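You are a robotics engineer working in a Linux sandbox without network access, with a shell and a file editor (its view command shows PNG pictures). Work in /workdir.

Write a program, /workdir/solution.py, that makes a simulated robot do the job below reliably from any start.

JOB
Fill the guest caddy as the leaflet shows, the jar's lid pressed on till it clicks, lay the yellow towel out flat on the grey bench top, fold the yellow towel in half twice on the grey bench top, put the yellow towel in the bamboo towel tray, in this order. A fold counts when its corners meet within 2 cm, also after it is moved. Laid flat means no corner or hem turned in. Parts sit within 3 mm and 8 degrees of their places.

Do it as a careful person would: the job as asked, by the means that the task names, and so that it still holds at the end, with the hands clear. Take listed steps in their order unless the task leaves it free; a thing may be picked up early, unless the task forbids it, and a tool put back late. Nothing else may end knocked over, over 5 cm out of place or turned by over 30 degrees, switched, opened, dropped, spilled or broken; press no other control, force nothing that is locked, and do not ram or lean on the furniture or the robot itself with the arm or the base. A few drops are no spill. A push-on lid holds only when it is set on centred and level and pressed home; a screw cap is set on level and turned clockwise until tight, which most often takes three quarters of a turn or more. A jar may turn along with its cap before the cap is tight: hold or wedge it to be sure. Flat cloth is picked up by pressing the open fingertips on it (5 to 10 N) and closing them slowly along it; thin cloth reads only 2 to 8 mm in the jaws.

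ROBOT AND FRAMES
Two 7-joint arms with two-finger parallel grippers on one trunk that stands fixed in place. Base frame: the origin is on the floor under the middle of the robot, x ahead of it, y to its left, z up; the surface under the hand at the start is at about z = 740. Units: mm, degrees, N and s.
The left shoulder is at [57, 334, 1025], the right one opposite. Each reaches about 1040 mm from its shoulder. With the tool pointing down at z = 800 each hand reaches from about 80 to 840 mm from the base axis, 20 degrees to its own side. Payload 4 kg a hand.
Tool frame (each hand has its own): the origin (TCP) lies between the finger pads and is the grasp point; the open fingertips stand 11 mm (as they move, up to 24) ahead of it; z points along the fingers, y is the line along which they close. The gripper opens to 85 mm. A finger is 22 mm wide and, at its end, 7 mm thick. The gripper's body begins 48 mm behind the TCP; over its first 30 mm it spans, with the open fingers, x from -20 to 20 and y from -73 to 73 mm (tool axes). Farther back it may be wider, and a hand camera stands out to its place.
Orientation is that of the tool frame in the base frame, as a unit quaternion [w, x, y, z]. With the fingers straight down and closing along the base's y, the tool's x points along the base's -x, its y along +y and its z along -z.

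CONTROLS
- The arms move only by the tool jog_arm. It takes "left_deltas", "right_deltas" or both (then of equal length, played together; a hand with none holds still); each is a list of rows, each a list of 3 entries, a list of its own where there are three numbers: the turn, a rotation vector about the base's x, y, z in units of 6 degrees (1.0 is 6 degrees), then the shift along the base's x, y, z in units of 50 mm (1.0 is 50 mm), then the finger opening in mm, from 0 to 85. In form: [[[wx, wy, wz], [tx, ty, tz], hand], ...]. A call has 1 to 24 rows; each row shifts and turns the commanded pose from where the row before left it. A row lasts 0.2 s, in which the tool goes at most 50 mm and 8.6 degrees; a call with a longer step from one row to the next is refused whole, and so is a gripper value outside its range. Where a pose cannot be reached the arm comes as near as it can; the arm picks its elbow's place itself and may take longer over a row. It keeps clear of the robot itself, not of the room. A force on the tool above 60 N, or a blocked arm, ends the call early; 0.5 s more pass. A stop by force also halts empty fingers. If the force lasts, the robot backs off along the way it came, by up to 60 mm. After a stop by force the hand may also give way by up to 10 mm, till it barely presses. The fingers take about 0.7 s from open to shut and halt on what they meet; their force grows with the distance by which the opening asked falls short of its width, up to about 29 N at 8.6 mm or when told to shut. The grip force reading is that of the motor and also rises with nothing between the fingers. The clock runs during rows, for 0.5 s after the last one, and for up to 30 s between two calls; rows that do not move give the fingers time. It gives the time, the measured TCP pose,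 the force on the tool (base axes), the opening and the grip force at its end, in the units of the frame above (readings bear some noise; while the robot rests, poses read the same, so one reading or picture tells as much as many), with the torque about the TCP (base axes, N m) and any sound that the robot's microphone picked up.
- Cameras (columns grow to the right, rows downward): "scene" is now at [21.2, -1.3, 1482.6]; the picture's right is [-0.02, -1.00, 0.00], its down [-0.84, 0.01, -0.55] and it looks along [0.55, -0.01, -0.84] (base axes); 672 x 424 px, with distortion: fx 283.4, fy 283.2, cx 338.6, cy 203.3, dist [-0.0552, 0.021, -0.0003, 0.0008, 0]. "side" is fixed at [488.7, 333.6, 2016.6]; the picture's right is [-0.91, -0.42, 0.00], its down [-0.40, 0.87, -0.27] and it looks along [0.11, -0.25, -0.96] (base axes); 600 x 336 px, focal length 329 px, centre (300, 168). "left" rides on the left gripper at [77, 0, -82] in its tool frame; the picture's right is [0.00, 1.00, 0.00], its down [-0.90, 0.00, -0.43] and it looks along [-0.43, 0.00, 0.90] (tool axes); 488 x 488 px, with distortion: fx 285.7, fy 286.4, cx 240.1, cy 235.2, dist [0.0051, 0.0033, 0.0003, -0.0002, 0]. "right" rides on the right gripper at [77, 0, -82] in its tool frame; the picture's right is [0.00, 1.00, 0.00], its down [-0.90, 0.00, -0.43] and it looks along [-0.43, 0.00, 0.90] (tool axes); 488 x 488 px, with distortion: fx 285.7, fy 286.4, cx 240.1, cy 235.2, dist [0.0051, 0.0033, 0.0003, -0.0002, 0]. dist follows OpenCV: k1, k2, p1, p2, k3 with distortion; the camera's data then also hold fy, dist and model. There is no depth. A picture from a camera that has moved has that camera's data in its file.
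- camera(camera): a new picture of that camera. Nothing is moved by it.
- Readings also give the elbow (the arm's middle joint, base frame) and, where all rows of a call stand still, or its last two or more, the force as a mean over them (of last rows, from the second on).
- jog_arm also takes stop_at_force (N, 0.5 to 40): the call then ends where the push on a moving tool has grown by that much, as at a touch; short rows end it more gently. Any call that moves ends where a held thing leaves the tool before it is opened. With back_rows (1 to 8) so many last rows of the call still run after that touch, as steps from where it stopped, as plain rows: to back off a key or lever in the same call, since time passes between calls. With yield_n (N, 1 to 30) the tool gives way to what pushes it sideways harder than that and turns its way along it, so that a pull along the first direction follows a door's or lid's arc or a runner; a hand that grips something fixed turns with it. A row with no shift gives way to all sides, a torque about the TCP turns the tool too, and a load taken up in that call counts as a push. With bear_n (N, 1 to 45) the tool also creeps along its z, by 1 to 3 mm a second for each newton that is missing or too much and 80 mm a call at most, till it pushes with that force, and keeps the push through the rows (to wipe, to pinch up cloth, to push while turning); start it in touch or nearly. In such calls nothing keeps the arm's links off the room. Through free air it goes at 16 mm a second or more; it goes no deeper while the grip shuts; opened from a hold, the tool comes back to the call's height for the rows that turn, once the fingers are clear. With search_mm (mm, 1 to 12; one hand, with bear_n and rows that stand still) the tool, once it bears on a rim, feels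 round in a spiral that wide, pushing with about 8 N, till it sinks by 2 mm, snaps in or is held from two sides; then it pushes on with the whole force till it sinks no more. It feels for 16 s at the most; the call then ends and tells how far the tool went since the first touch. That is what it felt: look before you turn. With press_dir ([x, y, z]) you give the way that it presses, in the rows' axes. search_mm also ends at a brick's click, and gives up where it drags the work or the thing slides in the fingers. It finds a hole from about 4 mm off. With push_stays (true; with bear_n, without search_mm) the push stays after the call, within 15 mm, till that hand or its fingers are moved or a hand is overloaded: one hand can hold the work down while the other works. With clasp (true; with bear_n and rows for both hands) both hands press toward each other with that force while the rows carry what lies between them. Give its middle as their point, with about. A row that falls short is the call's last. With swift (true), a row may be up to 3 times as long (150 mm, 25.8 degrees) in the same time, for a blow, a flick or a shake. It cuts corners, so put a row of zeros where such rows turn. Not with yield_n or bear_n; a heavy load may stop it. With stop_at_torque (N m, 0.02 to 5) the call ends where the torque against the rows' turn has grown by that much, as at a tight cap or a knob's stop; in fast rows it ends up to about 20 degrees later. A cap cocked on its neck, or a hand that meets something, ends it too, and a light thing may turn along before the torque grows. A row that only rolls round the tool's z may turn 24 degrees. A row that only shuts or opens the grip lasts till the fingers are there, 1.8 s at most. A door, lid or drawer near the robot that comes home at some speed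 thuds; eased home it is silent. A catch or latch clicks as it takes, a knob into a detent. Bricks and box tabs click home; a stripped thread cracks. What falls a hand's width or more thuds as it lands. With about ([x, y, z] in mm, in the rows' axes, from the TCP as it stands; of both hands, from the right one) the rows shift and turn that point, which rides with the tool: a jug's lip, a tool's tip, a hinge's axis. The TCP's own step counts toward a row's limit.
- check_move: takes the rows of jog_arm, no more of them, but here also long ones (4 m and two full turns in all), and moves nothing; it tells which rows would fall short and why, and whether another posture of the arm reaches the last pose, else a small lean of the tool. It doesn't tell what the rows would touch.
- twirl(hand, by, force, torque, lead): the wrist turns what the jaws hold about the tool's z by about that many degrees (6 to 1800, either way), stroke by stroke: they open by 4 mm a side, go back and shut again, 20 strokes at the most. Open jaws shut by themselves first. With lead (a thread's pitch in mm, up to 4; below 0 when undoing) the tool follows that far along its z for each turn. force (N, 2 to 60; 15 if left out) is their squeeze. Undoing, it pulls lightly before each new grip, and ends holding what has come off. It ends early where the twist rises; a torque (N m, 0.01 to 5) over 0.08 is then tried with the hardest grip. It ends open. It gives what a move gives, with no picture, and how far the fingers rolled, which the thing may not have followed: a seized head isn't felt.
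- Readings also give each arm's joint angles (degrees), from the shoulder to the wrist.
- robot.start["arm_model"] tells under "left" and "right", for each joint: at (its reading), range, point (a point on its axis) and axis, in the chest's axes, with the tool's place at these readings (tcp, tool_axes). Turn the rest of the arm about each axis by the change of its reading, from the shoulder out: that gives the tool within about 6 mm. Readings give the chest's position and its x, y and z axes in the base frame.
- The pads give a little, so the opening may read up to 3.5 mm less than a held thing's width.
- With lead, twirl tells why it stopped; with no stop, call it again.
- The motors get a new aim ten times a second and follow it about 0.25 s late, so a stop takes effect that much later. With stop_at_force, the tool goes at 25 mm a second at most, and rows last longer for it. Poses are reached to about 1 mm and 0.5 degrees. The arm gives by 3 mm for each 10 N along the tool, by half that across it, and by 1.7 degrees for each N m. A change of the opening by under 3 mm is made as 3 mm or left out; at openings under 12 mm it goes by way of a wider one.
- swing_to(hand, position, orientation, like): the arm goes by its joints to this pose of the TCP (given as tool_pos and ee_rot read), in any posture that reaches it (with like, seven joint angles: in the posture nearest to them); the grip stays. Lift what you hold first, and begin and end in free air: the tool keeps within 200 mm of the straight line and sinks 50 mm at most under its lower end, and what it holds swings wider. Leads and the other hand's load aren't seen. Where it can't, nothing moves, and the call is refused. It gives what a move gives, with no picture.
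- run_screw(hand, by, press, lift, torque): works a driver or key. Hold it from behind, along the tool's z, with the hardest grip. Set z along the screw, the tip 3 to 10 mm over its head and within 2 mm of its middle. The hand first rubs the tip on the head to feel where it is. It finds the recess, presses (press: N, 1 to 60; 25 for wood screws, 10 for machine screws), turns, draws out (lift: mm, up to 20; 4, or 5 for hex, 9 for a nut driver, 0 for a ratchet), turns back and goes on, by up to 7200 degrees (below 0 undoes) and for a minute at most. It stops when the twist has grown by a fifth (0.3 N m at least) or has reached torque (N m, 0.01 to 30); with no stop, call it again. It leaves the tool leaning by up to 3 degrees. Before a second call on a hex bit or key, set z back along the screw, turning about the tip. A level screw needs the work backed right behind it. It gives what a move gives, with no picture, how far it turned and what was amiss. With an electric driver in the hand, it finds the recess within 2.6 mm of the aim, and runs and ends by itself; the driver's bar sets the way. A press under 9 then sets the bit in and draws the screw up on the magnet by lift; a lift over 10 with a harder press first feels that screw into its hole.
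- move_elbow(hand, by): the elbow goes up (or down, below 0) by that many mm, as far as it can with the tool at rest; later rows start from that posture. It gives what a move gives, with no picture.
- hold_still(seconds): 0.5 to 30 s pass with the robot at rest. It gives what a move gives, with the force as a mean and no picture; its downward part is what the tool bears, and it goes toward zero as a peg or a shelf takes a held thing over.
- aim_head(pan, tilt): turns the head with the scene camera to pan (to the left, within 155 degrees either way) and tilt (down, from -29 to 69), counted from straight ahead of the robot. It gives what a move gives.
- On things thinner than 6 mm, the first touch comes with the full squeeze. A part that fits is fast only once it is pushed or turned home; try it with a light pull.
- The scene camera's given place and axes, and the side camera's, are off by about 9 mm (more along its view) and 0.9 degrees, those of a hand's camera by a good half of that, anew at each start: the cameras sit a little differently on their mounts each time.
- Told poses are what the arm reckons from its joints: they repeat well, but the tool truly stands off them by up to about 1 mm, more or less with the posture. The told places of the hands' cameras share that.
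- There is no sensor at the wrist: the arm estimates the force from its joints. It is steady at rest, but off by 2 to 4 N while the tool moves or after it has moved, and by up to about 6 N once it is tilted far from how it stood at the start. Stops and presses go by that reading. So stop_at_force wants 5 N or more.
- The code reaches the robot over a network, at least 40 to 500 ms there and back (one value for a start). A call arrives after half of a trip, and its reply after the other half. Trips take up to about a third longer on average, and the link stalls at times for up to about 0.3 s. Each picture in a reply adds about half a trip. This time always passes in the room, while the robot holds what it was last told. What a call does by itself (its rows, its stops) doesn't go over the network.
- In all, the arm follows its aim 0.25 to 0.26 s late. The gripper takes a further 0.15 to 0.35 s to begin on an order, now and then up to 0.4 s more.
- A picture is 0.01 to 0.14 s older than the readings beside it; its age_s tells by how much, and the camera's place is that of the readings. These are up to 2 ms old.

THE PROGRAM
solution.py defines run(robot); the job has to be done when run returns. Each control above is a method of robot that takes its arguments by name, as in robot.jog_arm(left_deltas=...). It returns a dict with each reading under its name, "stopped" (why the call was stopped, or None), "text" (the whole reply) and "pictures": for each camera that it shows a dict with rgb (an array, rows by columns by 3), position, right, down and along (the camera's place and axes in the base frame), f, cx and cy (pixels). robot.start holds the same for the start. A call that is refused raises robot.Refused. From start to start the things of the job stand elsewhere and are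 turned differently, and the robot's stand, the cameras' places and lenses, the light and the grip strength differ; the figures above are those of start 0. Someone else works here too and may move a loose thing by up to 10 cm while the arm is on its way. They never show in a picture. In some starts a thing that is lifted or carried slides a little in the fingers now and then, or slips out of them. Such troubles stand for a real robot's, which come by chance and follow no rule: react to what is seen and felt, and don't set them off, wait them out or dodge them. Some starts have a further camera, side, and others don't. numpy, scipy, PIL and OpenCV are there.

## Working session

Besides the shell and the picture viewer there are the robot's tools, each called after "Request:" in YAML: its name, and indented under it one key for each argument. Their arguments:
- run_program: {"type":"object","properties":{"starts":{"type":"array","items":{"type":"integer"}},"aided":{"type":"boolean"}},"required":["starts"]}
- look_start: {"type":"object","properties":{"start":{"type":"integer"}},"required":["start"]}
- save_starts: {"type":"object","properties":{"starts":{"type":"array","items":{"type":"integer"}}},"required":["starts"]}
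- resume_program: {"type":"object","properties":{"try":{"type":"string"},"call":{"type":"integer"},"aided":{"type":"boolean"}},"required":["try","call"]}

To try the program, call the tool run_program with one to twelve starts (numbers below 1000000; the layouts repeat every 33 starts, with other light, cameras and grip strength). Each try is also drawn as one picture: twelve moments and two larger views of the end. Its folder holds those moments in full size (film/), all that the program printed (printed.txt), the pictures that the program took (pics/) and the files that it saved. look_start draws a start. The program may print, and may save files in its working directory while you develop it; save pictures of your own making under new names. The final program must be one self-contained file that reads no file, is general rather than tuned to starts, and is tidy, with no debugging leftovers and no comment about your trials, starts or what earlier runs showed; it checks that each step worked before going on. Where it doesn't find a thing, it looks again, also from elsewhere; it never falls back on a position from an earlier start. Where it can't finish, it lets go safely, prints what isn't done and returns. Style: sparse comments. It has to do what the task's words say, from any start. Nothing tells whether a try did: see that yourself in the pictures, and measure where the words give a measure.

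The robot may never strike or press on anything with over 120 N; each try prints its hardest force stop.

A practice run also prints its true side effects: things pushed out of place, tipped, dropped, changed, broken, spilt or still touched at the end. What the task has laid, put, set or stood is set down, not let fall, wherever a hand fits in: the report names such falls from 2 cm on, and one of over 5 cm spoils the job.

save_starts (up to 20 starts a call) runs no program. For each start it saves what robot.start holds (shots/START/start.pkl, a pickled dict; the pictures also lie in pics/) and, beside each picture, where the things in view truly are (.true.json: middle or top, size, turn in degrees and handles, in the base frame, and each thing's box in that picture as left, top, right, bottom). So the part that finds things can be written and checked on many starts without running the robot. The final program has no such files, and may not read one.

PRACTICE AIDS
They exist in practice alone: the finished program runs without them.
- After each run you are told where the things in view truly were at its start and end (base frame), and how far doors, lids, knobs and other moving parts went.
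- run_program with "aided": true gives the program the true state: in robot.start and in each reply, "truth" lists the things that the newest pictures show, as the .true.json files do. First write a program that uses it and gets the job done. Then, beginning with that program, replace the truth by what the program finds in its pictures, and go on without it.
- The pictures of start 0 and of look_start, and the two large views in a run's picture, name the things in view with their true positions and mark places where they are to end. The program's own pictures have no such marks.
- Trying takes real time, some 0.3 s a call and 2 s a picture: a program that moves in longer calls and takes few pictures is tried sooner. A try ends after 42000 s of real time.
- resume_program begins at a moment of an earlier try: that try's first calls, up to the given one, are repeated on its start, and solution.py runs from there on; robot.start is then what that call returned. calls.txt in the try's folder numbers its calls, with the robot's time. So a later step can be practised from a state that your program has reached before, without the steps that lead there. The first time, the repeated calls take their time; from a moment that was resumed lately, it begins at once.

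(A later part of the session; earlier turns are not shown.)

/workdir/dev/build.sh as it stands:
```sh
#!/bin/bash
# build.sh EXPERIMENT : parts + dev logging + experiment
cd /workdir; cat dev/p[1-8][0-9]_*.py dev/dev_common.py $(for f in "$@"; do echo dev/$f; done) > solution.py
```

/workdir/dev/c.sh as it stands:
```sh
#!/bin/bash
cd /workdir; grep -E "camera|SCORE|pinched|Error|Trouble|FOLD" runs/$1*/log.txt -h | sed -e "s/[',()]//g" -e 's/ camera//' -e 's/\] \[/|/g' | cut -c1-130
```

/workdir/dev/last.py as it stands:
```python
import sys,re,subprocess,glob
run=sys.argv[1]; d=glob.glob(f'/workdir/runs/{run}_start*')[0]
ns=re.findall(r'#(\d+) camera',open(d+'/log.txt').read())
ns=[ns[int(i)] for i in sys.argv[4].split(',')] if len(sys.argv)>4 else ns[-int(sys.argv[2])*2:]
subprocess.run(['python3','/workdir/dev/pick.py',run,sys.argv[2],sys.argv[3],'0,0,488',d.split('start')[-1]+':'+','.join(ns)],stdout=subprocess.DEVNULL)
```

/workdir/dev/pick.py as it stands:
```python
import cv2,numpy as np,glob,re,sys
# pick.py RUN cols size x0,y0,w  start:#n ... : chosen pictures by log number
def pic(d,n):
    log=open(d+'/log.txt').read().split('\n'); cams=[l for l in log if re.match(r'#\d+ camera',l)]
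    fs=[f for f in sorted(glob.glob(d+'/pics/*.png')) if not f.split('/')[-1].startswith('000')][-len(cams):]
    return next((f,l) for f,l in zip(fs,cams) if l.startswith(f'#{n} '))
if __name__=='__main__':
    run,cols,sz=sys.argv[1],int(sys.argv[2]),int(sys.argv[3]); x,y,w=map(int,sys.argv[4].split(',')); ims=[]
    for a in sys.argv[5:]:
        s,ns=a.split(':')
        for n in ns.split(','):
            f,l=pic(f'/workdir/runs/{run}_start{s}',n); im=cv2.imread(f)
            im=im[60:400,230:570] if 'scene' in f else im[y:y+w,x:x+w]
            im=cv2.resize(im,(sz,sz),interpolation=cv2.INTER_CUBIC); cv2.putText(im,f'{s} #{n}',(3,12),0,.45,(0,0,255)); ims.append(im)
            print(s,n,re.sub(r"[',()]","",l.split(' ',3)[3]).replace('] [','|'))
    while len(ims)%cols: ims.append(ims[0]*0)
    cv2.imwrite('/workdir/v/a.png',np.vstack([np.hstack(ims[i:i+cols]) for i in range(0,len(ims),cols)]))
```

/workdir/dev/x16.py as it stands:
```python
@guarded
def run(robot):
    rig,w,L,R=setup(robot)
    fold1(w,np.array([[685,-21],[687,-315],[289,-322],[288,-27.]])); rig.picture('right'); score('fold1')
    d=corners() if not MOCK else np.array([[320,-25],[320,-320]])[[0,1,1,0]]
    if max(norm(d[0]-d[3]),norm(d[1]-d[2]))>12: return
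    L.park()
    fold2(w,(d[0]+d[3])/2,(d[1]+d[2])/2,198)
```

```bash
cd /workdir/dev; cat p55_towel.py; cat p40_outline.py; cat x15.py; cat dev_common.py
```

```text
# ---------------------------------------------------------------- the towel

NEAR_HEM = 60.0


class TowelWork(Fingers):
    def __init__(self, rig, caddy):
        super().__init__(rig)
        self.bench, self.caddy = rig.bench, caddy
        self.left, self.right = rig.hands
        self.tray = self.lane = self.tip = None
        rig.obstacles = [(FULL_CADDY, caddy)]

    def at(self, x, y):
        """A point so far in from the bench's front edge and to the left of the free lane's middle."""
        return vec(self.bench.front + x, self.lane + y)

    # ---- looking

    def find_tray(self):
        places = [self.bench.at(*place) for place in ((420, -420), (300, -380), (400, -250))]
        for place in ([self.tray.p] if self.tray else []) + places:
            sighting = search(BAMBOO, [self.right.look_at(place, -40, 0, 400)], standing(0, 0, self.bench.z))
            report("tray", BAMBOO, sighting)
            if sighting.good and sighting.seen > 0.8:
                self.tray = standing(*sighting.pose.p, wrap(sighting.pose.yaw, 180))
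                return
        raise Trouble("the towel tray was not found")

    def prepare(self):
        """Finds the tray, sets the right camera's seat by it, and picks the lane between tray and caddy."""
        self.left.park()
        self.find_tray()
        views = [self.right.look_at(self.tray.p, yaw, pitch, distance)
                 for yaw, pitch, distance in ((15, 12, 290), (-50, 0, 440), (-110, 0, 280))]
        sighting = fit(BAMBOO, self.tray, views, [8, 8, 0.3, 0, 0, 3], (9, 7, 5, 4, 3, 2, 1.5), mount_spread=[4, 4, 6, 0.6, 0.6, 0.6])
        report("calibration", BAMBOO, sighting, self.right.mount)
        if not sighting.good:
            self.right.mount = np.zeros(6)
            raise Trouble("the towel tray does not keep its place from picture to picture")
        self.tray = sighting.pose
        low, high = self.tray.apply(BAMBOO.points)[:, 1].max(), self.caddy.apply(CADDY.points)[:, 1].min()
        self.lane = min((low + high) / 2, low + TOWEL_SHORT / 2 + 60)

    def glance(self, hand, centre, yaw, height):
        eye = vec(centre, self.bench.z + height) - 15 * toward(yaw)
        for aside in (0, 25, -25, 50, -50):
            pose = hand.eased(Pose(eye, facing(yaw + aside, -8)))
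            if hand.route(pose)[0] < 6:
                break
        hand.travel(pose, grip=85)
        view = hand.look()
        view.hide(self.caddy.apply(FULL_CADDY.solids[1]))
        return view

    def survey(self, hand, centre, yaw, height, thickness=3.0, whole=True):
        """The towel's outline; more pictures are taken where it is missing or runs out of sight."""
        views, elsewhere = [], [self.at(*place) for place in ((380, 100), (200, -200), (150, 200))]
        while True:
            views.append(self.glance(hand, centre, yaw, height))
            outline = see_towel(views, self.bench, self.bench.z + thickness)
            note(views[-1], outline)
            if outline is None:
                if not elsewhere:
                    raise Trouble("the towel was not found")
                centre, height = elsewhere.pop(0), 400
            elif whole and outline.blind.any() and len(views) < 3:
                centre = (outline.rim[outline.blind].mean(0) * 2 + outline.middle) / 3
            else:
                return outline

    # ---- laying it flat

    def abreast(self, stations, span, inward, y=0.0):
        """A path for two corners side by side; inward is the left one's, and the right one's mirrors it."""
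        return lambda hold: [hold.pinch.spot(self.at(x, y + hold.hand.side * (span + more) / 2), height, hold.hand.side * inward)
                             for x, height, more in stations]

    def trail(self, corners):
        """Lifts the towel by one of the corners and lays it down in a line behind the right hand."""
        end = vec(self.bench.front + 100, self.bench.middle - 470)
        lines = [heading(self.bench.at(x, 0)[:2] - end) for x in range(150, 400, 20)]
        line = max(lines, key=lambda line: min(norm(end + 540 * flat(line) - self.caddy.p[:2]), 190) + line / 90)

        def path(hold):
            return [Spot(hold.pinch.p, 150, hold.pinch.along),
                    *[hold.pinch.spot(end + run * flat(line), height, line) for run, height in ((490, 500), (255, 255), (30, 30), (0, 14))]]

        self.pinch(path, *[{self.right: Pinch.on_hem(corner, side)} for corner in corners
                           for side in ((-1, 1) if norm(corner.sides[0]) > min(60, norm(corner.sides[1])) else (1, -1))])
        self.carry(path, slice(2), step=40)
        self.rig.wait(1)
        self.carry(path, slice(2, None))
        return end + 390 * flat(line)

    def lay_diagonal(self, tip):
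        """With one corner held, takes the opposite one and lays the diagonal so that the other two show."""
        span = np.hypot(TOWEL_SHORT, TOWEL_LONG) - 12
        path = self.abreast([(220, 200, -20), (280, 310, -15), (280, 310, 0), (350, 270, 0), (230, 150, 0), (100, 35, 0), (70, 14, 0)],
                            span, -90, -10)
        self.pinch(path, *[{self.left: Pinch.on_hem(tip, side)} for side in (-1, 1)])
        self.carry(path, slice(2))
        self.carry(self.abreast([(280, 310, 45)], span, -90, -10), step=3, stop_at_force=5)
        report("span", norm(self.holds[self.left].place - self.holds[self.right].place))
        self.carry(path, slice(2, 3))
        self.shake(45 * Z)
        self.carry(path, slice(3, 4))
        self.rig.wait(1)
        self.rig.picture("scene")
        self.carry(path, slice(4, None), step=25)

    def lay_flat(self, pinches, away):
        """Hangs the towel by a short hem and lays it down along the lane."""
        stations = ([(200, 200, -25), (100, 420, -15), (70, 400, -4), (105, 335, -4), (400, 60, -4), (455, 14, -4)] if away else
                    [(250, 220, -25), (430, 410, -15), (455, 395, -4), (425, 335, -4), (130, 60, -4), (75, 14, -4)])
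        path = self.abreast(stations, TOWEL_SHORT, -135 if away else -45)
        self.pinch(path, pinches)
        self.carry(path, slice(3))
        self.rig.wait(1)
        self.rig.picture("scene")
        self.carry(path, slice(3, None), step=25)
        self.release(*self.rig.hands)

    def open_up(self, outline, attempt):
        """From any heap to a towel that lies roughly flat."""
        def promise(corner):
            return norm(corner.p - outline.middle) - 2 * abs(corner.angle - 90) if self.tip is None else -norm(corner.p - self.tip)

        corners = sorted(outline.corners, key=promise, reverse=True)
        if not corners:
            raise Trouble("the towel shows no corner")
        self.tip = None
        tail = self.trail((corners[attempt % min(2, len(corners)):] + corners)[:3])
        held = self.holds[self.right].place
        tip = max(self.survey(self.left, tail, 70, 330, whole=False).corners, key=lambda c: norm(c.p - held), default=None)
        report("tip", tip, tip and norm(tip.p - held))
        if tip is None or norm(tip.p - held) < 400:
            self.tip = tip and tip.p
            raise Trouble("the towel was not held by a corner")
        self.lay_diagonal(tip)
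        self.release(self.right)
        held = self.holds[self.left].place
        peaks = [c for c in self.survey(self.right, self.at(220, -20), -60, 400, whole=False).corners
                 if 215 < norm(c.p - held) < 310 and abs(c.angle - 90) < 25 and c.p[0] > held[0] + 100]
        report("peaks", peaks, held)
        if not peaks:
            raise Trouble("no third corner showed")
        self.lay_flat({self.right: Pinch.on_hem(max(peaks, key=lambda c: c.p[1]), 1)}, away=True)

    def lay_again(self, hems):
        a, b = max(hems, key=lambda hem: min(norm(hem[0].sides[1]), norm(hem[1].sides[0])))
        away = a.p[1] < b.p[1]
        first, second = (self.right, self.left) if away else (self.left, self.right)
        self.lay_flat({first: Pinch.on_hem(a, 1), second: Pinch.on_hem(b, -1)}, away)

    def smooth(self, quad):
        """Drags the near or the far corners to their places, whichever pulls the towel straight."""
        near = quad.points[:, 0].mean() > self.bench.front + NEAR_HEM + TOWEL_LONG / 2 - 10
        x = NEAR_HEM + 22 - 25 if near else NEAR_HEM + TOWEL_LONG - 22 + 15
        corners = quad.corners[1:3] if near else quad.corners[::3]
        self.drag({hand: (corner.p + 31 * flat(corner.inward), self.at(x, hand.side * (TOWEL_SHORT / 2 - 20)))
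                   for hand, corner in zip(self.rig.hands, corners)})

    def spread(self):
        """Works on the towel till it lies flat in the lane; gives its corners."""
        smoothed = laid = opened = 0
        for _ in range(12):
            self.left.park()
            outline = self.survey(self.right, self.at(280, 15), -90, 470)
            quad = outline.quad()
            slack = np.array([TOWEL_LONG, TOWEL_SHORT] * 2) - quad.sides
            astray = quad.points[1:3].mean(0) - self.at(NEAR_HEM + 10, 0)
            report("quad", quad.points.tolist(), [bool(c) for c in quad.corners], quad.gap, slack, astray, quad.yaw)
            whole = all(quad.corners) and quad.gap < 25 and np.abs(slack).max() < 35
            if whole and quad.gap < 7 and slack.max() < 5 and (np.abs(astray) < [35, 20]).all() and abs(quad.yaw) < 4:
                return quad
            try:
                if whole and smoothed < 3:
                    smoothed += 1
                    self.smooth(quad)
                elif outline.short_hems() and laid < 2:
                    smoothed, laid = 0, laid + 1
                    self.lay_again(outline.short_hems())
                else:
                    smoothed, laid, opened = 0, 0, opened + 1
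                    self.open_up(outline, (opened - 1) // 2)
            except Trouble as trouble:
                report("Trouble", trouble)
                self.let_go()
        raise Trouble("the towel could not be laid flat")

    def let_go(self):
        """Lowers whatever is held onto the bench and opens the fingers."""
        for hand, hold in list(self.holds.items()):
            if hand.grip == 0 and hand.opening > 2.2:
                place = np.clip(hold.place, self.at(80, -150), self.at(250, 130)) if hand.pose.p[2] > self.bench.z + 80 else hold.place
                other = self.rig.other(hand)
                if other in self.holds and other.opening > 2.2 and other.grip == 0:
                    place = hold.place
                hand.move(hold.pose(Spot(place, 25, heading(hold.along))), may_stop=True)
        if self.holds:
            self.release(*self.holds)

    # ---- folding

    def fold_over(self, quad):
        """Carries the far corners over onto the near ones and brushes their turned-back tips flat."""
        far_left, near_left, near_right, far_right = quad.corners
        pinches = {self.left: Pinch.on_hem(far_left, -1), self.right: Pinch.on_hem(far_right, 1)}
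        along, across = quad.yaw + 180, unit(near_right.p - near_left.p)
        goals = {self.left: near_left.p + 12 * across, self.right: near_right.p - 12 * across}

        def short_of(*stations):
            return lambda hold: [Spot(goals[hold.hand] - short * flat(along), height, along) for short, height in stations]

        def path(hold):
            run = norm(goals[hold.hand] - hold.pinch.p) - 22 - 63
            arc = [(63 + (1 - t) * run, 22 + lift * (run + 30)) for t, lift in ((0.04, 0.08), (0.38, 0.37), (0.6, 0.37), (0.92, 0.1), (1, 0))]
            return short_of(*arc, (-15, 22))(hold)

        self.pinch(path, pinches)
        self.carry(path, slice(3), step=25)
        self.carry(path, slice(3, 5), step=20)
        self.rig.picture("right"); self.rig.picture("left")
        self.rig.play({hand: [(hand.pose, 30)] for hand in pinches})
        self.carry(short_of((58, 57)))
        for hand in pinches:
            hand.grip = 0
        self.carry(short_of((118, 57), (118, 42), (118, 13.5)), step=20)
        self.carry(short_of((86, 13.5), (64, 31), (48, 33), (24, 21), (-2, 18), (-8, 72)), step=9)
        self.rig.picture("right"); self.rig.picture("left")
        self.withdraw(*pinches)

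    def fold_across(self, quad):
        """Lifts the halved towel by its middle and lays it down to the right."""
        far_left, near_left, near_right, far_right = quad.points
        along = quad.yaw - 90
        near = near_left + (near_right - near_left) * 4 / 9
        pinches = [Pinch(near + inset * flat(quad.yaw), along, 6, 64, follow=False) for inset in (17, 168)]

        def path(hold):
            return [Spot(hold.pinch.p + ahead * flat(along), height, along)
                    for ahead, height in ((-10, 100), (-70, 185), (-70, 160), (-55, 132), (-5, 120), (50, 58), (75, 30))]

        self.pinch(path, dict(zip((self.left, self.right), pinches)), dict(zip((self.right, self.left), pinches)))
        self.carry(path, slice(2), step=30)
        self.rig.wait(1)
        self.rig.picture("right"); self.rig.picture("left")
        self.carry(path, slice(2, 5), step=15)
        self.carry(path, slice(5, None), step=20)
        self.rig.picture("right"); self.rig.picture("left")
        self.release(*self.rig.hands)

    def put_away(self, quad):
        """Pinches the four corners together, lifts the towel and lays it into the tray."""
        corner, yaw = quad.points[1], self.tray.yaw
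        goal = self.tray.apply([-100, 76, 0])[:2]
        pinch = Pinch(corner + 29 * flat(quad.yaw - 40), quad.yaw - 40, 6, 70, 5)

        def path(hold):
            return [Spot(origin + 60 * flat(turned - 40) + ahead * flat(turned - 33), height, turned - 40)
                    for origin, turned, stations in ((corner, quad.yaw, ((25, 80), (100, 180), (150, 260))),
                                                     (goal, yaw, ((175, 260), (185, 205), (110, 135), (5, 50), (0, 36), (8, 20))))
                    for ahead, height in stations]

        self.pinch(path, {self.right: pinch})
        self.rig.picture("right")
        self.carry(path, slice(3), step=20)
        self.rig.wait(1)
        self.rig.picture("scene")
        self.carry(path, slice(3, 5), step=25)
        self.rig.wait(1)
        self.carry(path, slice(5, 7), step=15)
        self.carry(path, slice(7, None), step=8)
        self.rig.picture("right")
        self.release(self.right)
        self.rig.picture("right")


# ---------------------------------------------------------------- seeing the towel

TOWEL_SHORT, TOWEL_LONG = 294.0, 392.0
Corner = namedtuple("Corner", "p inward angle sides")


class Quad(namedtuple("Quad", "points corners gap")):
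    """Far left, near left, near right and far right; corners has None where the outline has no square one."""

    @property
    def sides(self):
        """Lengths of the left, near, right and far side."""
        return np.linalg.norm(np.roll(self.points, -1, 0) - self.points, axis=1)

    @property
    def yaw(self):
        return heading(self.points[0] - self.points[1] + self.points[3] - self.points[2])


def yellowness(rgb, grey):
    """Above 1 for the towel, below 1 for wood; glare pales them both."""
    r, g, b = np.moveaxis(rgb / grey, -1, 0)
    return (np.minimum(r, g) - b) / (np.maximum(r, g) + 0.08) / np.interp(rgb[..., 0], [190, 245], [0.41, 0.315])


def fit_line(points):
    middle = points.mean(0)
    along = np.linalg.svd(points - middle, full_matrices=False)[2][0]
    return middle, along * np.sign(along @ (points[-1] - points[0]))


def cross(a, b):
    return a[..., 0] * b[..., 1] - a[..., 1] * b[..., 0]


def meet(first, second):
    (p, u), (q, v) = first, second
    return p + u * cross(q - p, v) / cross(u, v)


def see_towel(views, bench, z, cell=1.5):
    """The outline of the largest yellow patch, laid on a level plane."""
    grid = Grid(bench.front - 60, bench.front + BENCH_DEPTH - 60, bench.right, bench.left, cell)
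    score, seen = np.zeros(grid.shape), np.zeros(grid.shape, bool)
    for view in views:
        rgb, valid = view.plan(grid, z)
        fresh = valid & ~seen
        score[fresh] = yellowness(rgb[fresh], view.grey(bench))
        seen |= valid
    core = cv2.morphologyEx((score > 1).astype(np.uint8), cv2.MORPH_OPEN, np.ones((3, 3)))
    count, labels = cv2.connectedComponents(cv2.dilate(core, np.ones((5, 5))) & (score > 0.6))
    weight = np.bincount(labels[core > 0], minlength=count)
    if weight.max() * cell ** 2 < 2500:
        return None
    mask = (labels == weight.argmax()).astype(np.uint8)
    cells = max(cv2.findContours(mask, cv2.RETR_EXTERNAL, cv2.CHAIN_APPROX_NONE)[0], key=len)[:, 0, ::-1]
    blind = cv2.dilate((~seen).astype(np.uint8), np.ones((7, 7)), borderValue=1)[tuple(cells.T)] > 0
    return Outline(gaussian_filter1d(grid.place(cells), 1.2, axis=0, mode="wrap"), blind)


class Outline:
    """The towel's silhouette as an anticlockwise rim with a point at each millimetre; blind marks where sight ends."""

    def __init__(self, rim, blind):
        run = np.cumsum(np.linalg.norm(rim - np.roll(rim, 1, 0), axis=1))
        marks = np.arange(run[0], run[-1])
        self.rim = np.c_[np.interp(marks, run, rim[:, 0]), np.interp(marks, run, rim[:, 1])]
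        self.blind = np.interp(marks, run, blind) > 0
        if cross(self.rim, np.roll(self.rim, -1, 0)).sum() < 0:
            self.rim, self.blind = self.rim[::-1], self.blind[::-1]
        self.area = cross(self.rim, np.roll(self.rim, -1, 0)).sum() / 2
        self.middle = self.rim.mean(0)
        self.corners = self.find_corners()

    def depth(self, point):
        """How far inside the silhouette a point lies."""
        return cv2.pointPolygonTest(self.rim.astype(np.float32), tuple(map(float, point[:2])), True)

    def straight_run(self, start, way):
        """The rim points from one of them on, as far as they keep to a line."""
        order = (start + way * np.arange(min(450, len(self.rim) // 2))) % len(self.rim)
        points, end = self.rim[order], 20
        while end + 5 < len(points) and not self.blind[order[end:end + 5]].any():
            chord = unit(points[end + 5] - points[3])
            if np.abs(cross(points[3:end + 5] - points[3], chord)).max() > 2.5 + end / 70:
                break
            end += 5
        return points[3:end]

    def find_corners(self):
        back, ahead = np.roll(self.rim, 20, 0) - self.rim, np.roll(self.rim, -20, 0) - self.rim
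        angles = np.degrees(np.arctan2(cross(ahead, back), (ahead * back).sum(1))) % 360
        sharpest = minimum_filter1d(angles, 31, mode="wrap")
        clear = ~maximum_filter1d(self.blind, 41, mode="wrap")
        corners = []
        for i in np.flatnonzero((angles == sharpest) & (angles < 140) & clear):
            runs = [self.straight_run(i, way) for way in (1, -1)]
            (_, u), (_, v) = lines = [fit_line(run[:50]) for run in runs]
            tip = meet(*lines) if abs(cross(u, v)) > 0.3 else self.rim[i]
            tip = tip if norm(tip - self.rim[i]) < 8 else self.rim[i]
            angle = np.degrees(np.arccos(np.clip(u @ v, -1, 1)))
            corners.append(Corner(tip, heading(u + v), angle, [run[-1] - tip for run in runs]))
        return corners

    def quad(self):
        box = cv2.boxPoints(cv2.minAreaRect(self.rim.astype(np.float32)))
        yaw = wrap(heading(box[1] - box[0]), 90)
        points, corners = [], []
        for outward in yaw + np.array([45, 135, 225, 315]):
            tip = self.rim[(self.rim @ toward(outward)[:2]).argmax()]
            corner = next((c for c in self.corners if norm(c.p - tip) < 10 and abs(c.angle - 90) < 20), None)
            points.append(corner.p if corner else tip)
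            corners.append(corner)
        polygon = np.float32(points)
        gap = max(abs(cv2.pointPolygonTest(polygon, tuple(p), True)) for p in self.rim[::4].tolist())
        return Quad(np.array(points), corners, np.inf if self.blind.any() else gap)

    def short_hems(self):
        """Pairs of square corners with a short hem between them, which runs anticlockwise."""
        square = [c for c in self.corners if abs(c.angle - 90) < 18]
        return [(a, b) for a, b in itertools.permutations(square, 2) if -30 < norm(b.p - a.p) - TOWEL_SHORT < 12
                and abs(wrap(heading(b.p - a.p) - a.inward + 45)) < 15 and abs(wrap(heading(a.p - b.p) - b.inward - 45)) < 15]
SHOW_TOWEL=True
def score(tag):
    t=TRUTH['yellow towel']; d=np.array(t['own_corners'],float)[:,:2]
    print('SCORE',tag,'open',t['lies_open'],'top',t['top_z'],'spread %.0f'%max(norm(a-b) for a in d for b in d),np.array(t['own_corners']).astype(int).tolist())
@guarded
def run(robot):
    rig=Rig(robot); b=rig.bench=truth_bench(robot); L,R=rig.hands
    if b.room(L.pose.p)<120: L.shift(Y*(b.room(L.pose.p)-120))
    c=TRUTH['walnut guest caddy']
    w=TowelWork(rig,standing(*c['centre'][:2],740,c['yaw']+CADDY_YAW)); w.prepare()
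    q=w.spread(); score('flat')
    w.fold_over(q); L.park()
    q=w.survey(R,q.points[1:3].mean(0)+[100,0],-70,330,9).quad(); report('quad1',q.points.tolist(),q.sides,q.gap); score('fold1')
    w.fold_across(q); L.park()
    q=w.survey(R,q.points.mean(0)+[-20,-20],-70,220,12).quad(); report('quad2',q.points.tolist(),q.sides,q.gap); score('fold2')
    w.put_away(q)
    q=w.survey(R,w.tray.p[:2],-60,250,18).quad(); report('quad3',q.points.tolist(),q.sides,q.gap); score('tray')
CADDY_YAW=0

np.set_printoptions(precision=1, suppress=True, linewidth=200, legacy='1.25')
import os, pickle, builtins, traceback
_LOG = open('log.txt', 'w', buffering=1) if 'runs' in os.getcwd() else None
def print(*a, **k): builtins.print(*a, **k, file=_LOG)
START = int(os.environ.get('N') or (os.getcwd().split('start')[-1].split('_')[0] if 'start' in os.getcwd() else 0))
def resumed(robot):
    if 'arm_model' not in robot.start:
        first = pickle.load(open(f'/workdir/shots/{START % 33}/start.pkl', 'rb'))
        robot.start = {**first, **robot.start, 'resumed': True}
    import glob, json
    for f in glob.glob(f'/workdir/shots/{START % 33}/pics/*.true.json'):
        for t in json.load(open(f))['things']: TRUTH[t['name']] = t
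def guarded(f):
    def run(robot):
        resumed(robot)
        try: f(robot)
        except Exception:
            print(traceback.format_exc()); builtins.print(traceback.format_exc()[-200:])
    return run
_call = Rig.call
TRUTH = {}
import time as _time
_T0 = _time.time(); print('wall clock', _T0)
def _predict(h, rows):
    p, q, big = h.pose, h.joints, 0
    for w, t, g in rows:
        p = Pose(p.p + 50 * np.array(t), turn(w, 6) @ p.R)
        n = h.chain.settle(q, p, 6)[0]; big = max(big, np.abs(n - q).max()); q = n
    return q, big
def _logged(self, control, **a):
    pred = {h: _predict(h, a[h.name + '_deltas']) for h in self.hands if h.name + '_deltas' in a}
    r = _call(self, control, **a)
    for h, (q, big) in pred.items():
        if not r['stopped'] and np.abs(q - h.joints).max() > 6: print('   ELBOW?', h.name, 'predicted', q.round(), 'step', round(big, 1))
    self.n = getattr(self, 'n', 0) + 1
    for t in r.get('truth', []): TRUTH[t['name']] = t
    if control == 'camera':
        t = TRUTH.get('yellow towel')
        print(f'#{self.n} camera', a['camera'], (str(t['own_corners']).replace('.0',''), t['lies_open'], t['top_z']) if t and SHOW_TOWEL else '')
    else:
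        hs = [h for h in self.hands if h.name + '_deltas' in a or a.get('hand') == h.name] or self.hands
        o = {k: v for k, v in a.items() if k not in ('left_deltas', 'right_deltas', 'position', 'orientation', 'like', 'hand')}
        extra = {k: v for k, v in r.items() if not k.startswith(('left_', 'right_', 'chest', 'head', 'truth', 'pictures', 'text', 'time_s', 'stopped')) and 'joints allow' not in k}
        print(f'#{self.n} {control[:5]} t={r["time_s"]} w={_time.time()-_T0:.0f}', o or '', *[f'{h.name[0]} {h.pose.p} j{np.round(h.joints).astype(int)} F{h.force} o{h.opening}' for h in hs], (r['stopped'] or '')[:110], extra or '')
    if r.get('time_s', 0) > CAP: raise RuntimeError('time cap')
    return r
CAP = 1e9
Rig.call = _logged
SHOW_TOWEL = False
def truth_bench(robot):
    for t in robot.start.get('truth', []): TRUTH[t['name']] = t
    b = TRUTH['grey bench top']['top']
    return Bench(b[0] - 390, b[1] + 570, 740.0)
def note(view, o):
    if o is None: return print('   no outline')
    print('   outline area %.0f' % o.area, 'blind %.2f' % o.blind.mean(), *['%s a%d s%d/%d' % (c.p.round(), c.angle, norm(c.sides[0]), norm(c.sides[1])) for c in o.corners])

NAMES={'green bottle':'green shampoo bottle','yellow bottle':'yellow conditioner bottle','blue bottle':'blue shower gel bottle','pink bottle':'pink body milk bottle','jar':'cotton pad jar','tumbler':'white tumbler','soap dish':'guest soap dish','soap':'lavender soap bar','lid':'wooden jar lid','caddy':'walnut guest caddy','towel tray':'bamboo towel tray'}
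def report(what, *a):
    a=list(a)
    if a and isinstance(a[0],Shape):
        sh,s=a[:2]; t=TRUTH.get(NAMES[sh.name],{}); c=s.pose.apply(sh.size*Z/2)
        a[:2]=[sh.name,c,'yaw %.1f'%s.pose.yaw if sh.period else '','q %.2f %.2f %.2f'%tuple(s[1:]),'err',c-vec(t.get('centre',t.get('top',[0,0,0]))),'tilt',t.get('tilt'),'|']
    print('  >',what,*a)
```

```bash
cd /workdir/dev; for T in 55 50 45 35; do sed -i "s/def fold2(w,l,r,depth,T=[0-9]*/def fold2(w,l,r,depth,T=$T/" xl.py; ./build.sh xl.py x16.py; ./mockall.sh none.py 11 >/dev/null 2>&1; echo T=$T; grep -E "LIMIT|ARMS|plan|Error|Trouble" /tmp/mock_11.txt; done; cat mockall.sh; cat mock.py | head -80
```

```text
T=55
  > plan 0.0 [('right', -90, 0, 56, array([ 487.9, -306.5])), ('left', 90, 0, 56, array([486.6, -36. ]))]
    raise Trouble("the towel cannot be taken there")
Trouble: the towel cannot be taken there
    raise Trouble("the towel cannot be taken there")
Trouble: the towel cannot be taken there
T=50
  > plan 0.0 [('right', -90, 0, 56, array([ 487.9, -306.5])), ('left', 90, 0, 56, array([486.6, -36. ]))]
  > plan 10.4 [('right', -90, 0, 68, array([335., -51.])), ('left', -90, 30, 68, array([494., -51.]))]
T=45
  > plan 0.0 [('right', -90, 0, 56, array([ 487.9, -306.5])), ('left', 90, 0, 56, array([486.6, -36. ]))]
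  > plan 11.2 [('right', -90, 0, 68, array([335., -51.])), ('left', -90, 30, 68, array([494., -51.]))]
T=35
  > plan 0.0 [('right', -90, 0, 56, array([ 487.9, -306.5])), ('left', 90, 0, 56, array([486.6, -36. ]))]
  > plan 10.3 [('right', -90, 0, 68, array([335., -51.])), ('left', -90, 30, 68, array([494., -51.]))]
#!/bin/bash
# mockall.sh FAKE [starts] : plans of all layouts with the kinematic mock
cd /workdir; cat solution.py dev/$1 > /tmp/s.py; shift
one(){ V=0 N=$1 python3 dev/mock.py $1 /tmp/s.py > /tmp/mock_$1.txt 2>&1; }; export -f one
echo ${@:-$(seq 0 32)} | tr ' ' '\n' | OMP_NUM_THREADS=1 xargs -P2 -I{} bash -c 'one {}'
import pickle,json,glob,sys,time
class Mock:
    class Refused(Exception): pass
    def __init__(s,i,ns):
        s.ns=ns; s.start=pickle.load(open(f'/workdir/shots/{i}/start.pkl','rb')); T={}
        for f in glob.glob(f'/workdir/shots/{i}/pics/*.true.json'):
            for t in json.load(open(f))['things']: T[t['name']]=t
        s.start['truth']=list(T.values()); np=ns['np']
        s.st={k:v for k,v in s.start.items() if k not in('arm_model','pictures')}
        s.ch={h:ns['Chain'](s.start['arm_model'][h],np.array(s.start['chest position'])) for h in('left','right')}
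        s.q={h:np.array(s.start['arm_model'][h]['at']) for h in s.ch}
    def rep(s):
        for h in s.ch:
            p=s.ch[h].forward(s.q[h])[0]; x,y,z,w=s.ns['Rotation'].from_matrix(p.R).as_quat()
            s.st.update({h+'_tool_pos':list(p.p),h+'_ee_rot':[w,x,y,z],h+'_joint angles':list(s.q[h])})
        s.st['text']=''; return dict(s.st,pictures={})
    def jog_arm(s,**k):
        np=s.ns['np']
        for h in s.ch:
            rows=k.get(h+'_deltas')
            if not rows: continue
            assert len(rows)<=24
            p=s.ch[h].forward(s.q[h])[0]; worst=99
            for w,t,g in rows:
                k3=3 if k.get('swift') else 1; assert np.linalg.norm(w)*6<=8.6*k3 and np.linalg.norm(t)<=1.0001*k3
                p=s.ns['Pose'](p.p+50*np.array(t),s.ns['turn'](w,6)@p.R)
                s.q[h],e=s.ch[h].settle(s.q[h],p,10); worst=min(worst,s.ch[h].margin(s.q[h]) if e<3 else -99)
            if worst<3: print('   !!!!! LIMIT',h,worst)
            s.st[h+'_opening']=max(g,3.5)
        gap=s.ns['apart'](*[s.ch[h].body(s.q[h]) for h in s.ch])
        if gap<25: print('   !!!!! ARMS',round(gap))
        return s.rep()
    def swing_to(s,hand,position,orientation,like):
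        s.q[hand]=s.ns['np'].array(like); return s.rep()
    def hold_still(s,seconds): return s.rep()
    def camera(s,camera): return {'pictures':{camera:s.start['pictures'][camera]},'stopped':None,'text':''}
if __name__=='__main__':
    ns={}; exec(compile(open(sys.argv[2] if len(sys.argv)>2 else '/workdir/solution.py').read(),'solution.py','exec'),ns)
    t=time.time(); ns['run'](Mock(int(sys.argv[1]),ns)); print(time.time()-t)
```

```bash
cd /workdir/dev; sed -i "s/def fold2(w,l,r,depth,T=[0-9]*/def fold2(w,l,r,depth,T=50/" xl.py; ./build.sh xl.py x16.py; cat p35_caddy.py | head -5
```

```text
# ---------------------------------------------------------------- filling the caddy

TRAY_FLOOR, TRAY_RIM, CLEAR_HEIGHT = 6.0, 13.0, 100.0
```

Request:
resume_program:
  try: "018_start11"
  call: 58
  aided: true

```text
start 11: the program ran to its end; ended at 211 s after 38 calls; force stops 0; side effects: none; picture: runs/037_start11/film.png
truly, at the start (base frame, mm): walnut guest caddy middle [614.0, 190.0, 753.0], turned -112.0 degrees; green shampoo bottle middle [730.0, 430.0, 786.0], turned -86.0 degrees; yellow conditioner bottle middle [723.0, 519.0, 786.0], turned -86.0 degrees; blue shower gel bottle middle [733.0, 385.0, 786.0], turned -86.0 degrees; pink body milk bottle middle [727.0, 475.0, 786.0], turned -86.0 degrees; cotton pad jar middle [655.0, 494.0, 769.0], turned -86.0 degrees; white tumbler middle [662.0, 399.0, 785.0], turned -86.0 degrees; guest soap dish middle [523.0, 472.0, 754.0], turned -86.0 degrees; lavender soap bar middle [588.0, 484.0, 758.0], turned -86.0 degrees; wooden jar lid middle [592.0, 394.0, 754.0], turned -86.0 degrees; yellow towel middle [622.0, -98.0, 762.0], its own corners [[636.0, 6.0, 743.0],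 [538.0, -87.0, 754.0], [489.0, -192.0, 744.0], [680.0, -18.0, 766.0]], 25% lying open; grey bench top top [600.0, -10.0, 740.0], turned -90.0 degrees; bamboo towel tray top [630.0, -450.0, 746.0], turned -90.0 degrees; cream toiletries tray middle [624.0, 442.0, 746.0], turned -86.0 degrees
truly, at the end (base frame, mm): walnut guest caddy middle [614.0, 190.0, 753.0], turned -112.0 degrees; green shampoo bottle middle [730.0, 430.0, 786.0], turned -86.0 degrees; yellow conditioner bottle middle [723.0, 519.0, 786.0], turned -86.0 degrees; blue shower gel bottle middle [733.0, 385.0, 786.0], turned -86.0 degrees; pink body milk bottle middle [727.0, 475.0, 786.0], turned -86.0 degrees; cotton pad jar middle [655.0, 494.0, 769.0], turned -86.0 degrees; white tumbler middle [662.0, 399.0, 785.0], turned -86.0 degrees; guest soap dish middle [523.0, 472.0, 754.0], turned -86.0 degrees; lavender soap bar middle [588.0, 484.0, 758.0], turned -86.0 degrees; wooden jar lid middle [592.0, 394.0, 754.0], turned -86.0 degrees; yellow towel middle [423.0, -246.0, 756.0], its own corners [[332.0, -230.0, 767.0], [334.0, -316.0, 745.0], [328.0, -317.0, 751.0], [331.0, -232.0, 777.0]], 24% lying open; grey bench top top [600.0, -10.0, 740.0], turned -90.0 degrees; bamboo towel tray top [630.0, -450.0, 746.0], turned -90.0 degrees; bamboo towel tray middle [630.0, -450.0, 754.0], turned -90.0 degrees
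```

```bash
cd /workdir; ls runs | tail -3; dev/c.sh 037_start11 | cut -c1-220; grep -E "pinched|plan|left the" runs/037_start11/log.txt | cut -c1-200; python3 dev/last.py 037_start11 4 380
```

```text
035_start11
036_start11
037_start11
  > pinched [6.5 4.1]
#9 right [[295 -23 743|292 -322 745|286 -323 752|288 -28 761]] 0.51 771.0
#11 right [[334 -22 743|332 -322 745|326 -323 752|328 -27 761]] 0.51 766.0
#14 right [[334 -23 743|331 -322 745|326 -323 752|328 -27 761]] 0.52 774.0
#17 right [[335 -22 743|332 -321 745|327 -322 752|332 -27 761]] 0.52 761.0
#19 right [[335 -22 743|332 -321 745|327 -322 752|332 -27 761]] 0.52 761.0
SCORE fold1 open 0.52 top 761.0 spread 300 [[335 -22 743|332 -321 745|327 -322 752|332 -27 761]]
  > pinched [8.4 9.1]
#27 right [[338 -75 746|332 -311 745|326 -312 752|340 -74 769]] 0.44 771.0
#30 right [[333 -258 779|332 -313 745|326 -314 752|335 -276 793]] 0.24 804.0
#32 right [[333 -255 772|334 -316 745|328 -317 752|335 -255 792]] 0.24 805.0
#34 right [[336 -226 767|333 -316 745|328 -317 751|337 -221 778]] 0.24 790.0
#36 right [[332 -230 767|334 -316 745|328 -317 751|331 -232 777]] 0.24 785.0
#38 right [[332 -230 767|334 -316 745|328 -317 751|331 -232 777]] 0.24 785.0
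SCORE fold2 open 0.24 top 785.0 spread 87 [[332 -230 767|334 -316 745|328 -317 751|331 -232 777]]
  > plan 0.0 [('right', 90, 0, 56, array([ 487.9, -306.5])), ('left', 90, 0, 56, array([486.6, -36. ]))]
  > pinched [6.5, 4.1]
  > plan 9.1 [('right', -90, 0, 68, array([348.1, -50.7])), ('left', -90, 30, 68, array([507.1, -52.8]))]
  > pinched [8.4, 9.1]Traceback (most recent call last):
  File "/workdir/dev/last.py", line 2, in <module>
    run=sys.argv[1]; d=glob.glob(f'/workdir/runs/{run}_start*')[0]
                       ~~~~~~~~~~~~~~~~~~~~~~~~~~~~~~~~~~~~~~~~^^^
IndexError: list index out of range
```

View /workdir/v/a.png

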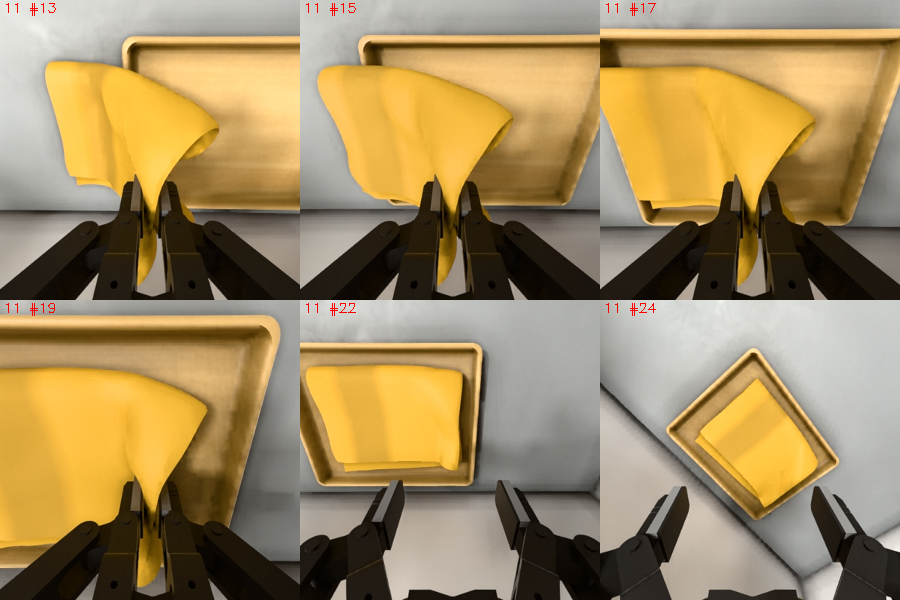

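```bash
cd /workdir; python3 dev/last.py 037 4 380
```

```text
(no output)
```

View /workdir/v/a.png

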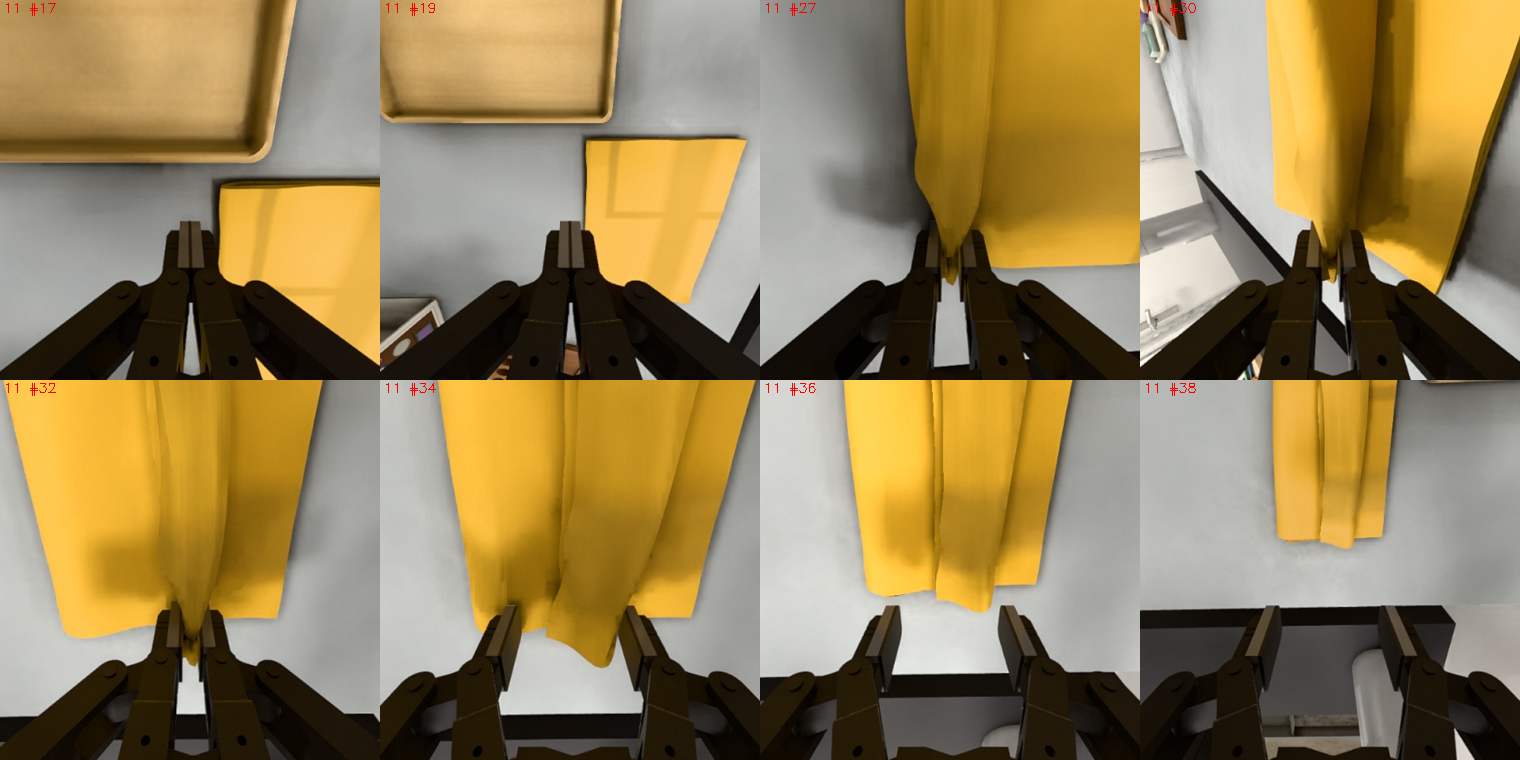

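```bash
cd /workdir; for r in 026 027 028 029 030 031 033 034; do echo == $r; dev/c.sh ${r}_start11 2>/dev/null | cut -c1-150 | tail -12; done; cat runs/037_start11/calls.txt | tail -42 | cut -c1-100
```

```text
== 026
#6 scene [[371 -419 856|389 -389 847|401 -380 832|376 -400 869]] 0.13 972.0
#9 scene [[526 -577 836|565 -563 820|595 -564 797|544 -571 848]] 0.11 941.0
#11 scene [[544 -518 756|592 -507 749|632 -512 749|551 -489 754]] 0.17 812.0
#12 right [[544 -518 755|592 -507 749|632 -512 749|551 -489 754]] 0.17 812.0
#15 right [[541 -521 750|593 -508 749|632 -511 749|551 -490 749]] 0.2 808.0
#17 right [[541 -521 750|593 -508 749|632 -511 749|551 -490 749]] 0.2 808.0
FOLD2 [[-52.0 -13.0|0.0 0.0|39.0 -3.0|-42.0 18.0]]
== 027
#5 right [[341 -311 745|337 -282 743|346 -285 741|342 -295 755]] 0.23 782.0
#8 scene [[483 -225 962|477 -206 956|497 -218 947|478 -214 977]] 0.13 1022.0
#11 scene [[741 -411 904|734 -391 898|755 -404 889|735 -400 919]] 0.13 964.0
#13 scene [[580 -512 749|574 -491 749|634 -481 748|579 -499 756]] 0.22 798.0
#14 right [[580 -512 749|574 -491 749|634 -481 748|579 -499 756]] 0.22 798.0
#17 right [[548 -531 750|543 -506 751|632 -479 748|543 -521 757]] 0.26 783.0
#19 right [[545 -530 749|541 -505 751|631 -479 749|541 -521 756]] 0.26 781.0
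#21 right [[545 -530 749|541 -505 751|631 -479 749|541 -521 756]] 0.26 781.0
FOLD2 [[4.0 -25.0|0.0 0.0|90.0 26.0|0.0 -16.0]]
== 028
#28 right [[294 -315 757|293 -316 751|295 -310 743|295 -297 760]] 0.26 777.0
#29 left [[294 -315 757|293 -316 751|295 -310 743|295 -297 760]] 0.26 777.0
#33 right [[294 -315 757|293 -316 751|295 -310 743|295 -297 760]] 0.26 777.0
FOLD2 [[-1.0 -5.0|-2.0 -6.0|0.0 0.0|0.0 13.0]]
#38 right [[333 -282 753|334 -280 749|327 -279 746|327 -273 772]] 0.24 783.0
#41 scene [[460 -197 1000|460 -196 996|454 -196 992|452 -185 1018]] 0.14 1028.0
#45 right [[574 -485 795|574 -484 790|567 -485 786|566 -473 812]] 0.24 823.0
#47 right [[591 -475 763|591 -475 759|584 -475 755|583 -464 781]] 0.25 791.0
#50 right [[559 -502 764|577 -486 754|555 -501 749|559 -489 774]] 0.27 779.0
#53 right [[541 -514 764|561 -497 754|539 -511 749|540 -500 774]] 0.27 780.0
#55 right [[541 -514 764|561 -497 754|539 -511 749|540 -500 774]] 0.27 780.0
FOLD3 [[2.0 -3.0|22.0 14.0|0.0 0.0|1.0 11.0]]
== 029
#11 right [[298 -225 761|294 -327 751|296 -321 743|436 -156 748]] 0.27 788.0
#12 left [[298 -225 761|294 -327 751|296 -321 743|436 -156 748]] 0.27 788.0
#16 right [[298 -225 761|294 -327 751|296 -321 743|436 -156 748]] 0.27 788.0
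FOLD2 [[2.0 96.0|-2.0 -6.0|0.0 0.0|140.0 165.0]]
#21 right [[335 -197 769|321 -279 755|325 -277 744|439 -150 751]] 0.24 790.0
#24 scene [[463 -109 1006|472 -113 900|398 -269 743|537 -43 749]] 0.24 1021.0
#28 right [[539 -449 798|604 -397 749|558 -272 747|840 -335 754]] 0.41 814.0
#30 right [[543 -451 775|608 -396 749|559 -271 747|840 -338 753]] 0.42 792.0
#32 right [[529 -471 775|615 -392 749|559 -271 747|842 -337 752]] 0.45 792.0
#34 right [[519 -510 776|615 -392 749|559 -271 747|842 -337 752]] 0.46 792.0
#36 right [[519 -510 776|615 -392 749|559 -271 747|842 -337 752]] 0.46 792.0
FOLD3 [[-40.0 -239.0|56.0 -121.0|0.0 0.0|283.0 -66.0]]
== 030
#11 right [[291 -337 755|290 -315 749|292 -309 743|289 -308 781]] 0.28 786.0
#12 left [[291 -337 755|290 -315 748|292 -309 743|286 -314 757]] 0.28 777.0
#16 right [[291 -337 755|290 -315 748|292 -309 743|286 -314 757]] 0.28 777.0
FOLD2 [[-1.0 -28.0|-2.0 -6.0|0.0 0.0|-6.0 -5.0]]
#21 right [[336 -298 746|325 -283 751|297 -307 745|324 -284 762]] 0.26 780.0
#24 scene [[463 -213 993|452 -198 995|359 -114 778|450 -197 1006]] 0.14 1024.0
#28 right [[580 -495 787|570 -479 789|591 -316 760|568 -478 800]] 0.29 818.0
#30 right [[583 -492 757|572 -476 759|589 -316 761|570 -476 770]] 0.29 797.0
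#32 right [[538 -524 749|540 -507 749|590 -317 759|529 -497 753]] 0.32 795.0
#34 right [[538 -524 749|540 -507 749|590 -317 759|529 -497 753]] 0.32 795.0
#36 right [[538 -524 749|540 -507 749|590 -317 759|529 -497 753]] 0.32 795.0
FOLD3 [[-52.0 -207.0|-50.0 -190.0|0.0 0.0|-61.0 -180.0]]
== 031
#6 right [[301 -75 747|292 -318 751|293 -311 743|305 -73 754]] 0.45 770.0
#9 right [[300 -253 780|291 -313 751|293 -306 743|307 -258 785]] 0.27 794.0
#11 right [[299 -253 780|291 -312 751|293 -306 743|306 -250 784]] 0.27 802.0
#14 right [[289 -311 761|291 -312 751|293 -306 743|286 -273 762]] 0.28 781.0
FOLD2 [[-4.0 -5.0|-2.0 -6.0|0.0 0.0|-7.0 33.0]]
== 033
#16 right [[319 -25 743|320 -323 744|307 -325 745|305 -29 752]] 0.51 774.0
#20 right [[319 -25 743|320 -323 744|307 -325 745|305 -29 752]] 0.51 774.0
SCORE fold1 open 0.51 top 774.0 spread 300 [[319 -25 743|320 -323 744|307 -325 745|305 -29 752]]
  > pinched [9.1 10.8]
#28 right [[318 -319 774|322 -334 818|309 -328 828|308 -284 790]] 0.11 946.0
#30 right [[319 -321 743|323 -321 764|309 -316 774|308 -267 744]] 0.12 891.0
#32 right [[323 -313 743|323 -287 756|309 -281 765|303 -271 743]] 0.16 879.0
#34 right [[322 -308 743|322 -274 759|309 -265 757|304 -270 743]] 0.27 793.0
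#36 right [[321 -308 743|322 -274 759|308 -265 757|304 -270 743]] 0.28 793.0
#38 right [[321 -308 743|322 -273 759|308 -265 757|304 -270 743]] 0.29 778.0
#45 right [[321 -308 743|322 -273 759|308 -265 757|304 -270 743]] 0.29 778.0
SCORE fold2 open 0.29 top 778.0 spread 45 [[321 -308 743|322 -273 759|308 -265 757|304 -270 743]]
== 034
#7 right [[271 -495 756|270 -495 751|273 -490 743|272 -477 760]] 0.27 777.0
SCORE slid open 0.27 top 777.0 spread 18 [[271 -495 756|270 -495 751|273 -490 743|272 -477 760]]
    raise Troubleself.stopped
<run_path>.Trouble: stopped in row 6 right hand: the force on the tool passed its limit at 60 N the readings are from after the st
55 128.7 s jog_arm
56 130.6 s jog_arm
57 131.9 s jog_arm
58 132.1 s camera
59 134.3 s jog_arm
60 137.0 s jog_arm
61 139.6 s jog_arm
62 140.9 s jog_arm
63 149.3 s jog_arm
64 152.8 s jog_arm
65 154.5 s hold_still
66 158.3 s jog_arm
67 158.5 s camera
68 160.7 s jog_arm
69 160.9 s camera
70 162.3 s jog_arm
71 164.2 s jog_arm
72 164.4 s camera
73 166.8 s jog_arm
74 170.4 s jog_arm
75 170.6 s camera
76 172.4 s jog_arm
77 172.6 s camera
78 176.6 s jog_arm
79 184.1 s swing_to
80 185.8 s jog_arm
81 189.7 s jog_arm
82 191.6 s jog_arm
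83 192.8 s jog_arm
84 196.7 s jog_arm
85 196.9 s camera
86 200.1 s jog_arm
87 201.8 s jog_arm
88 202.0 s camera
89 204.6 s jog_arm
90 204.8 s camera
91 207.2 s jog_arm
92 207.4 s camera
93 209.0 s jog_arm
94 209.2 s camera
95 210.8 s jog_arm
96 211.0 s camera
```

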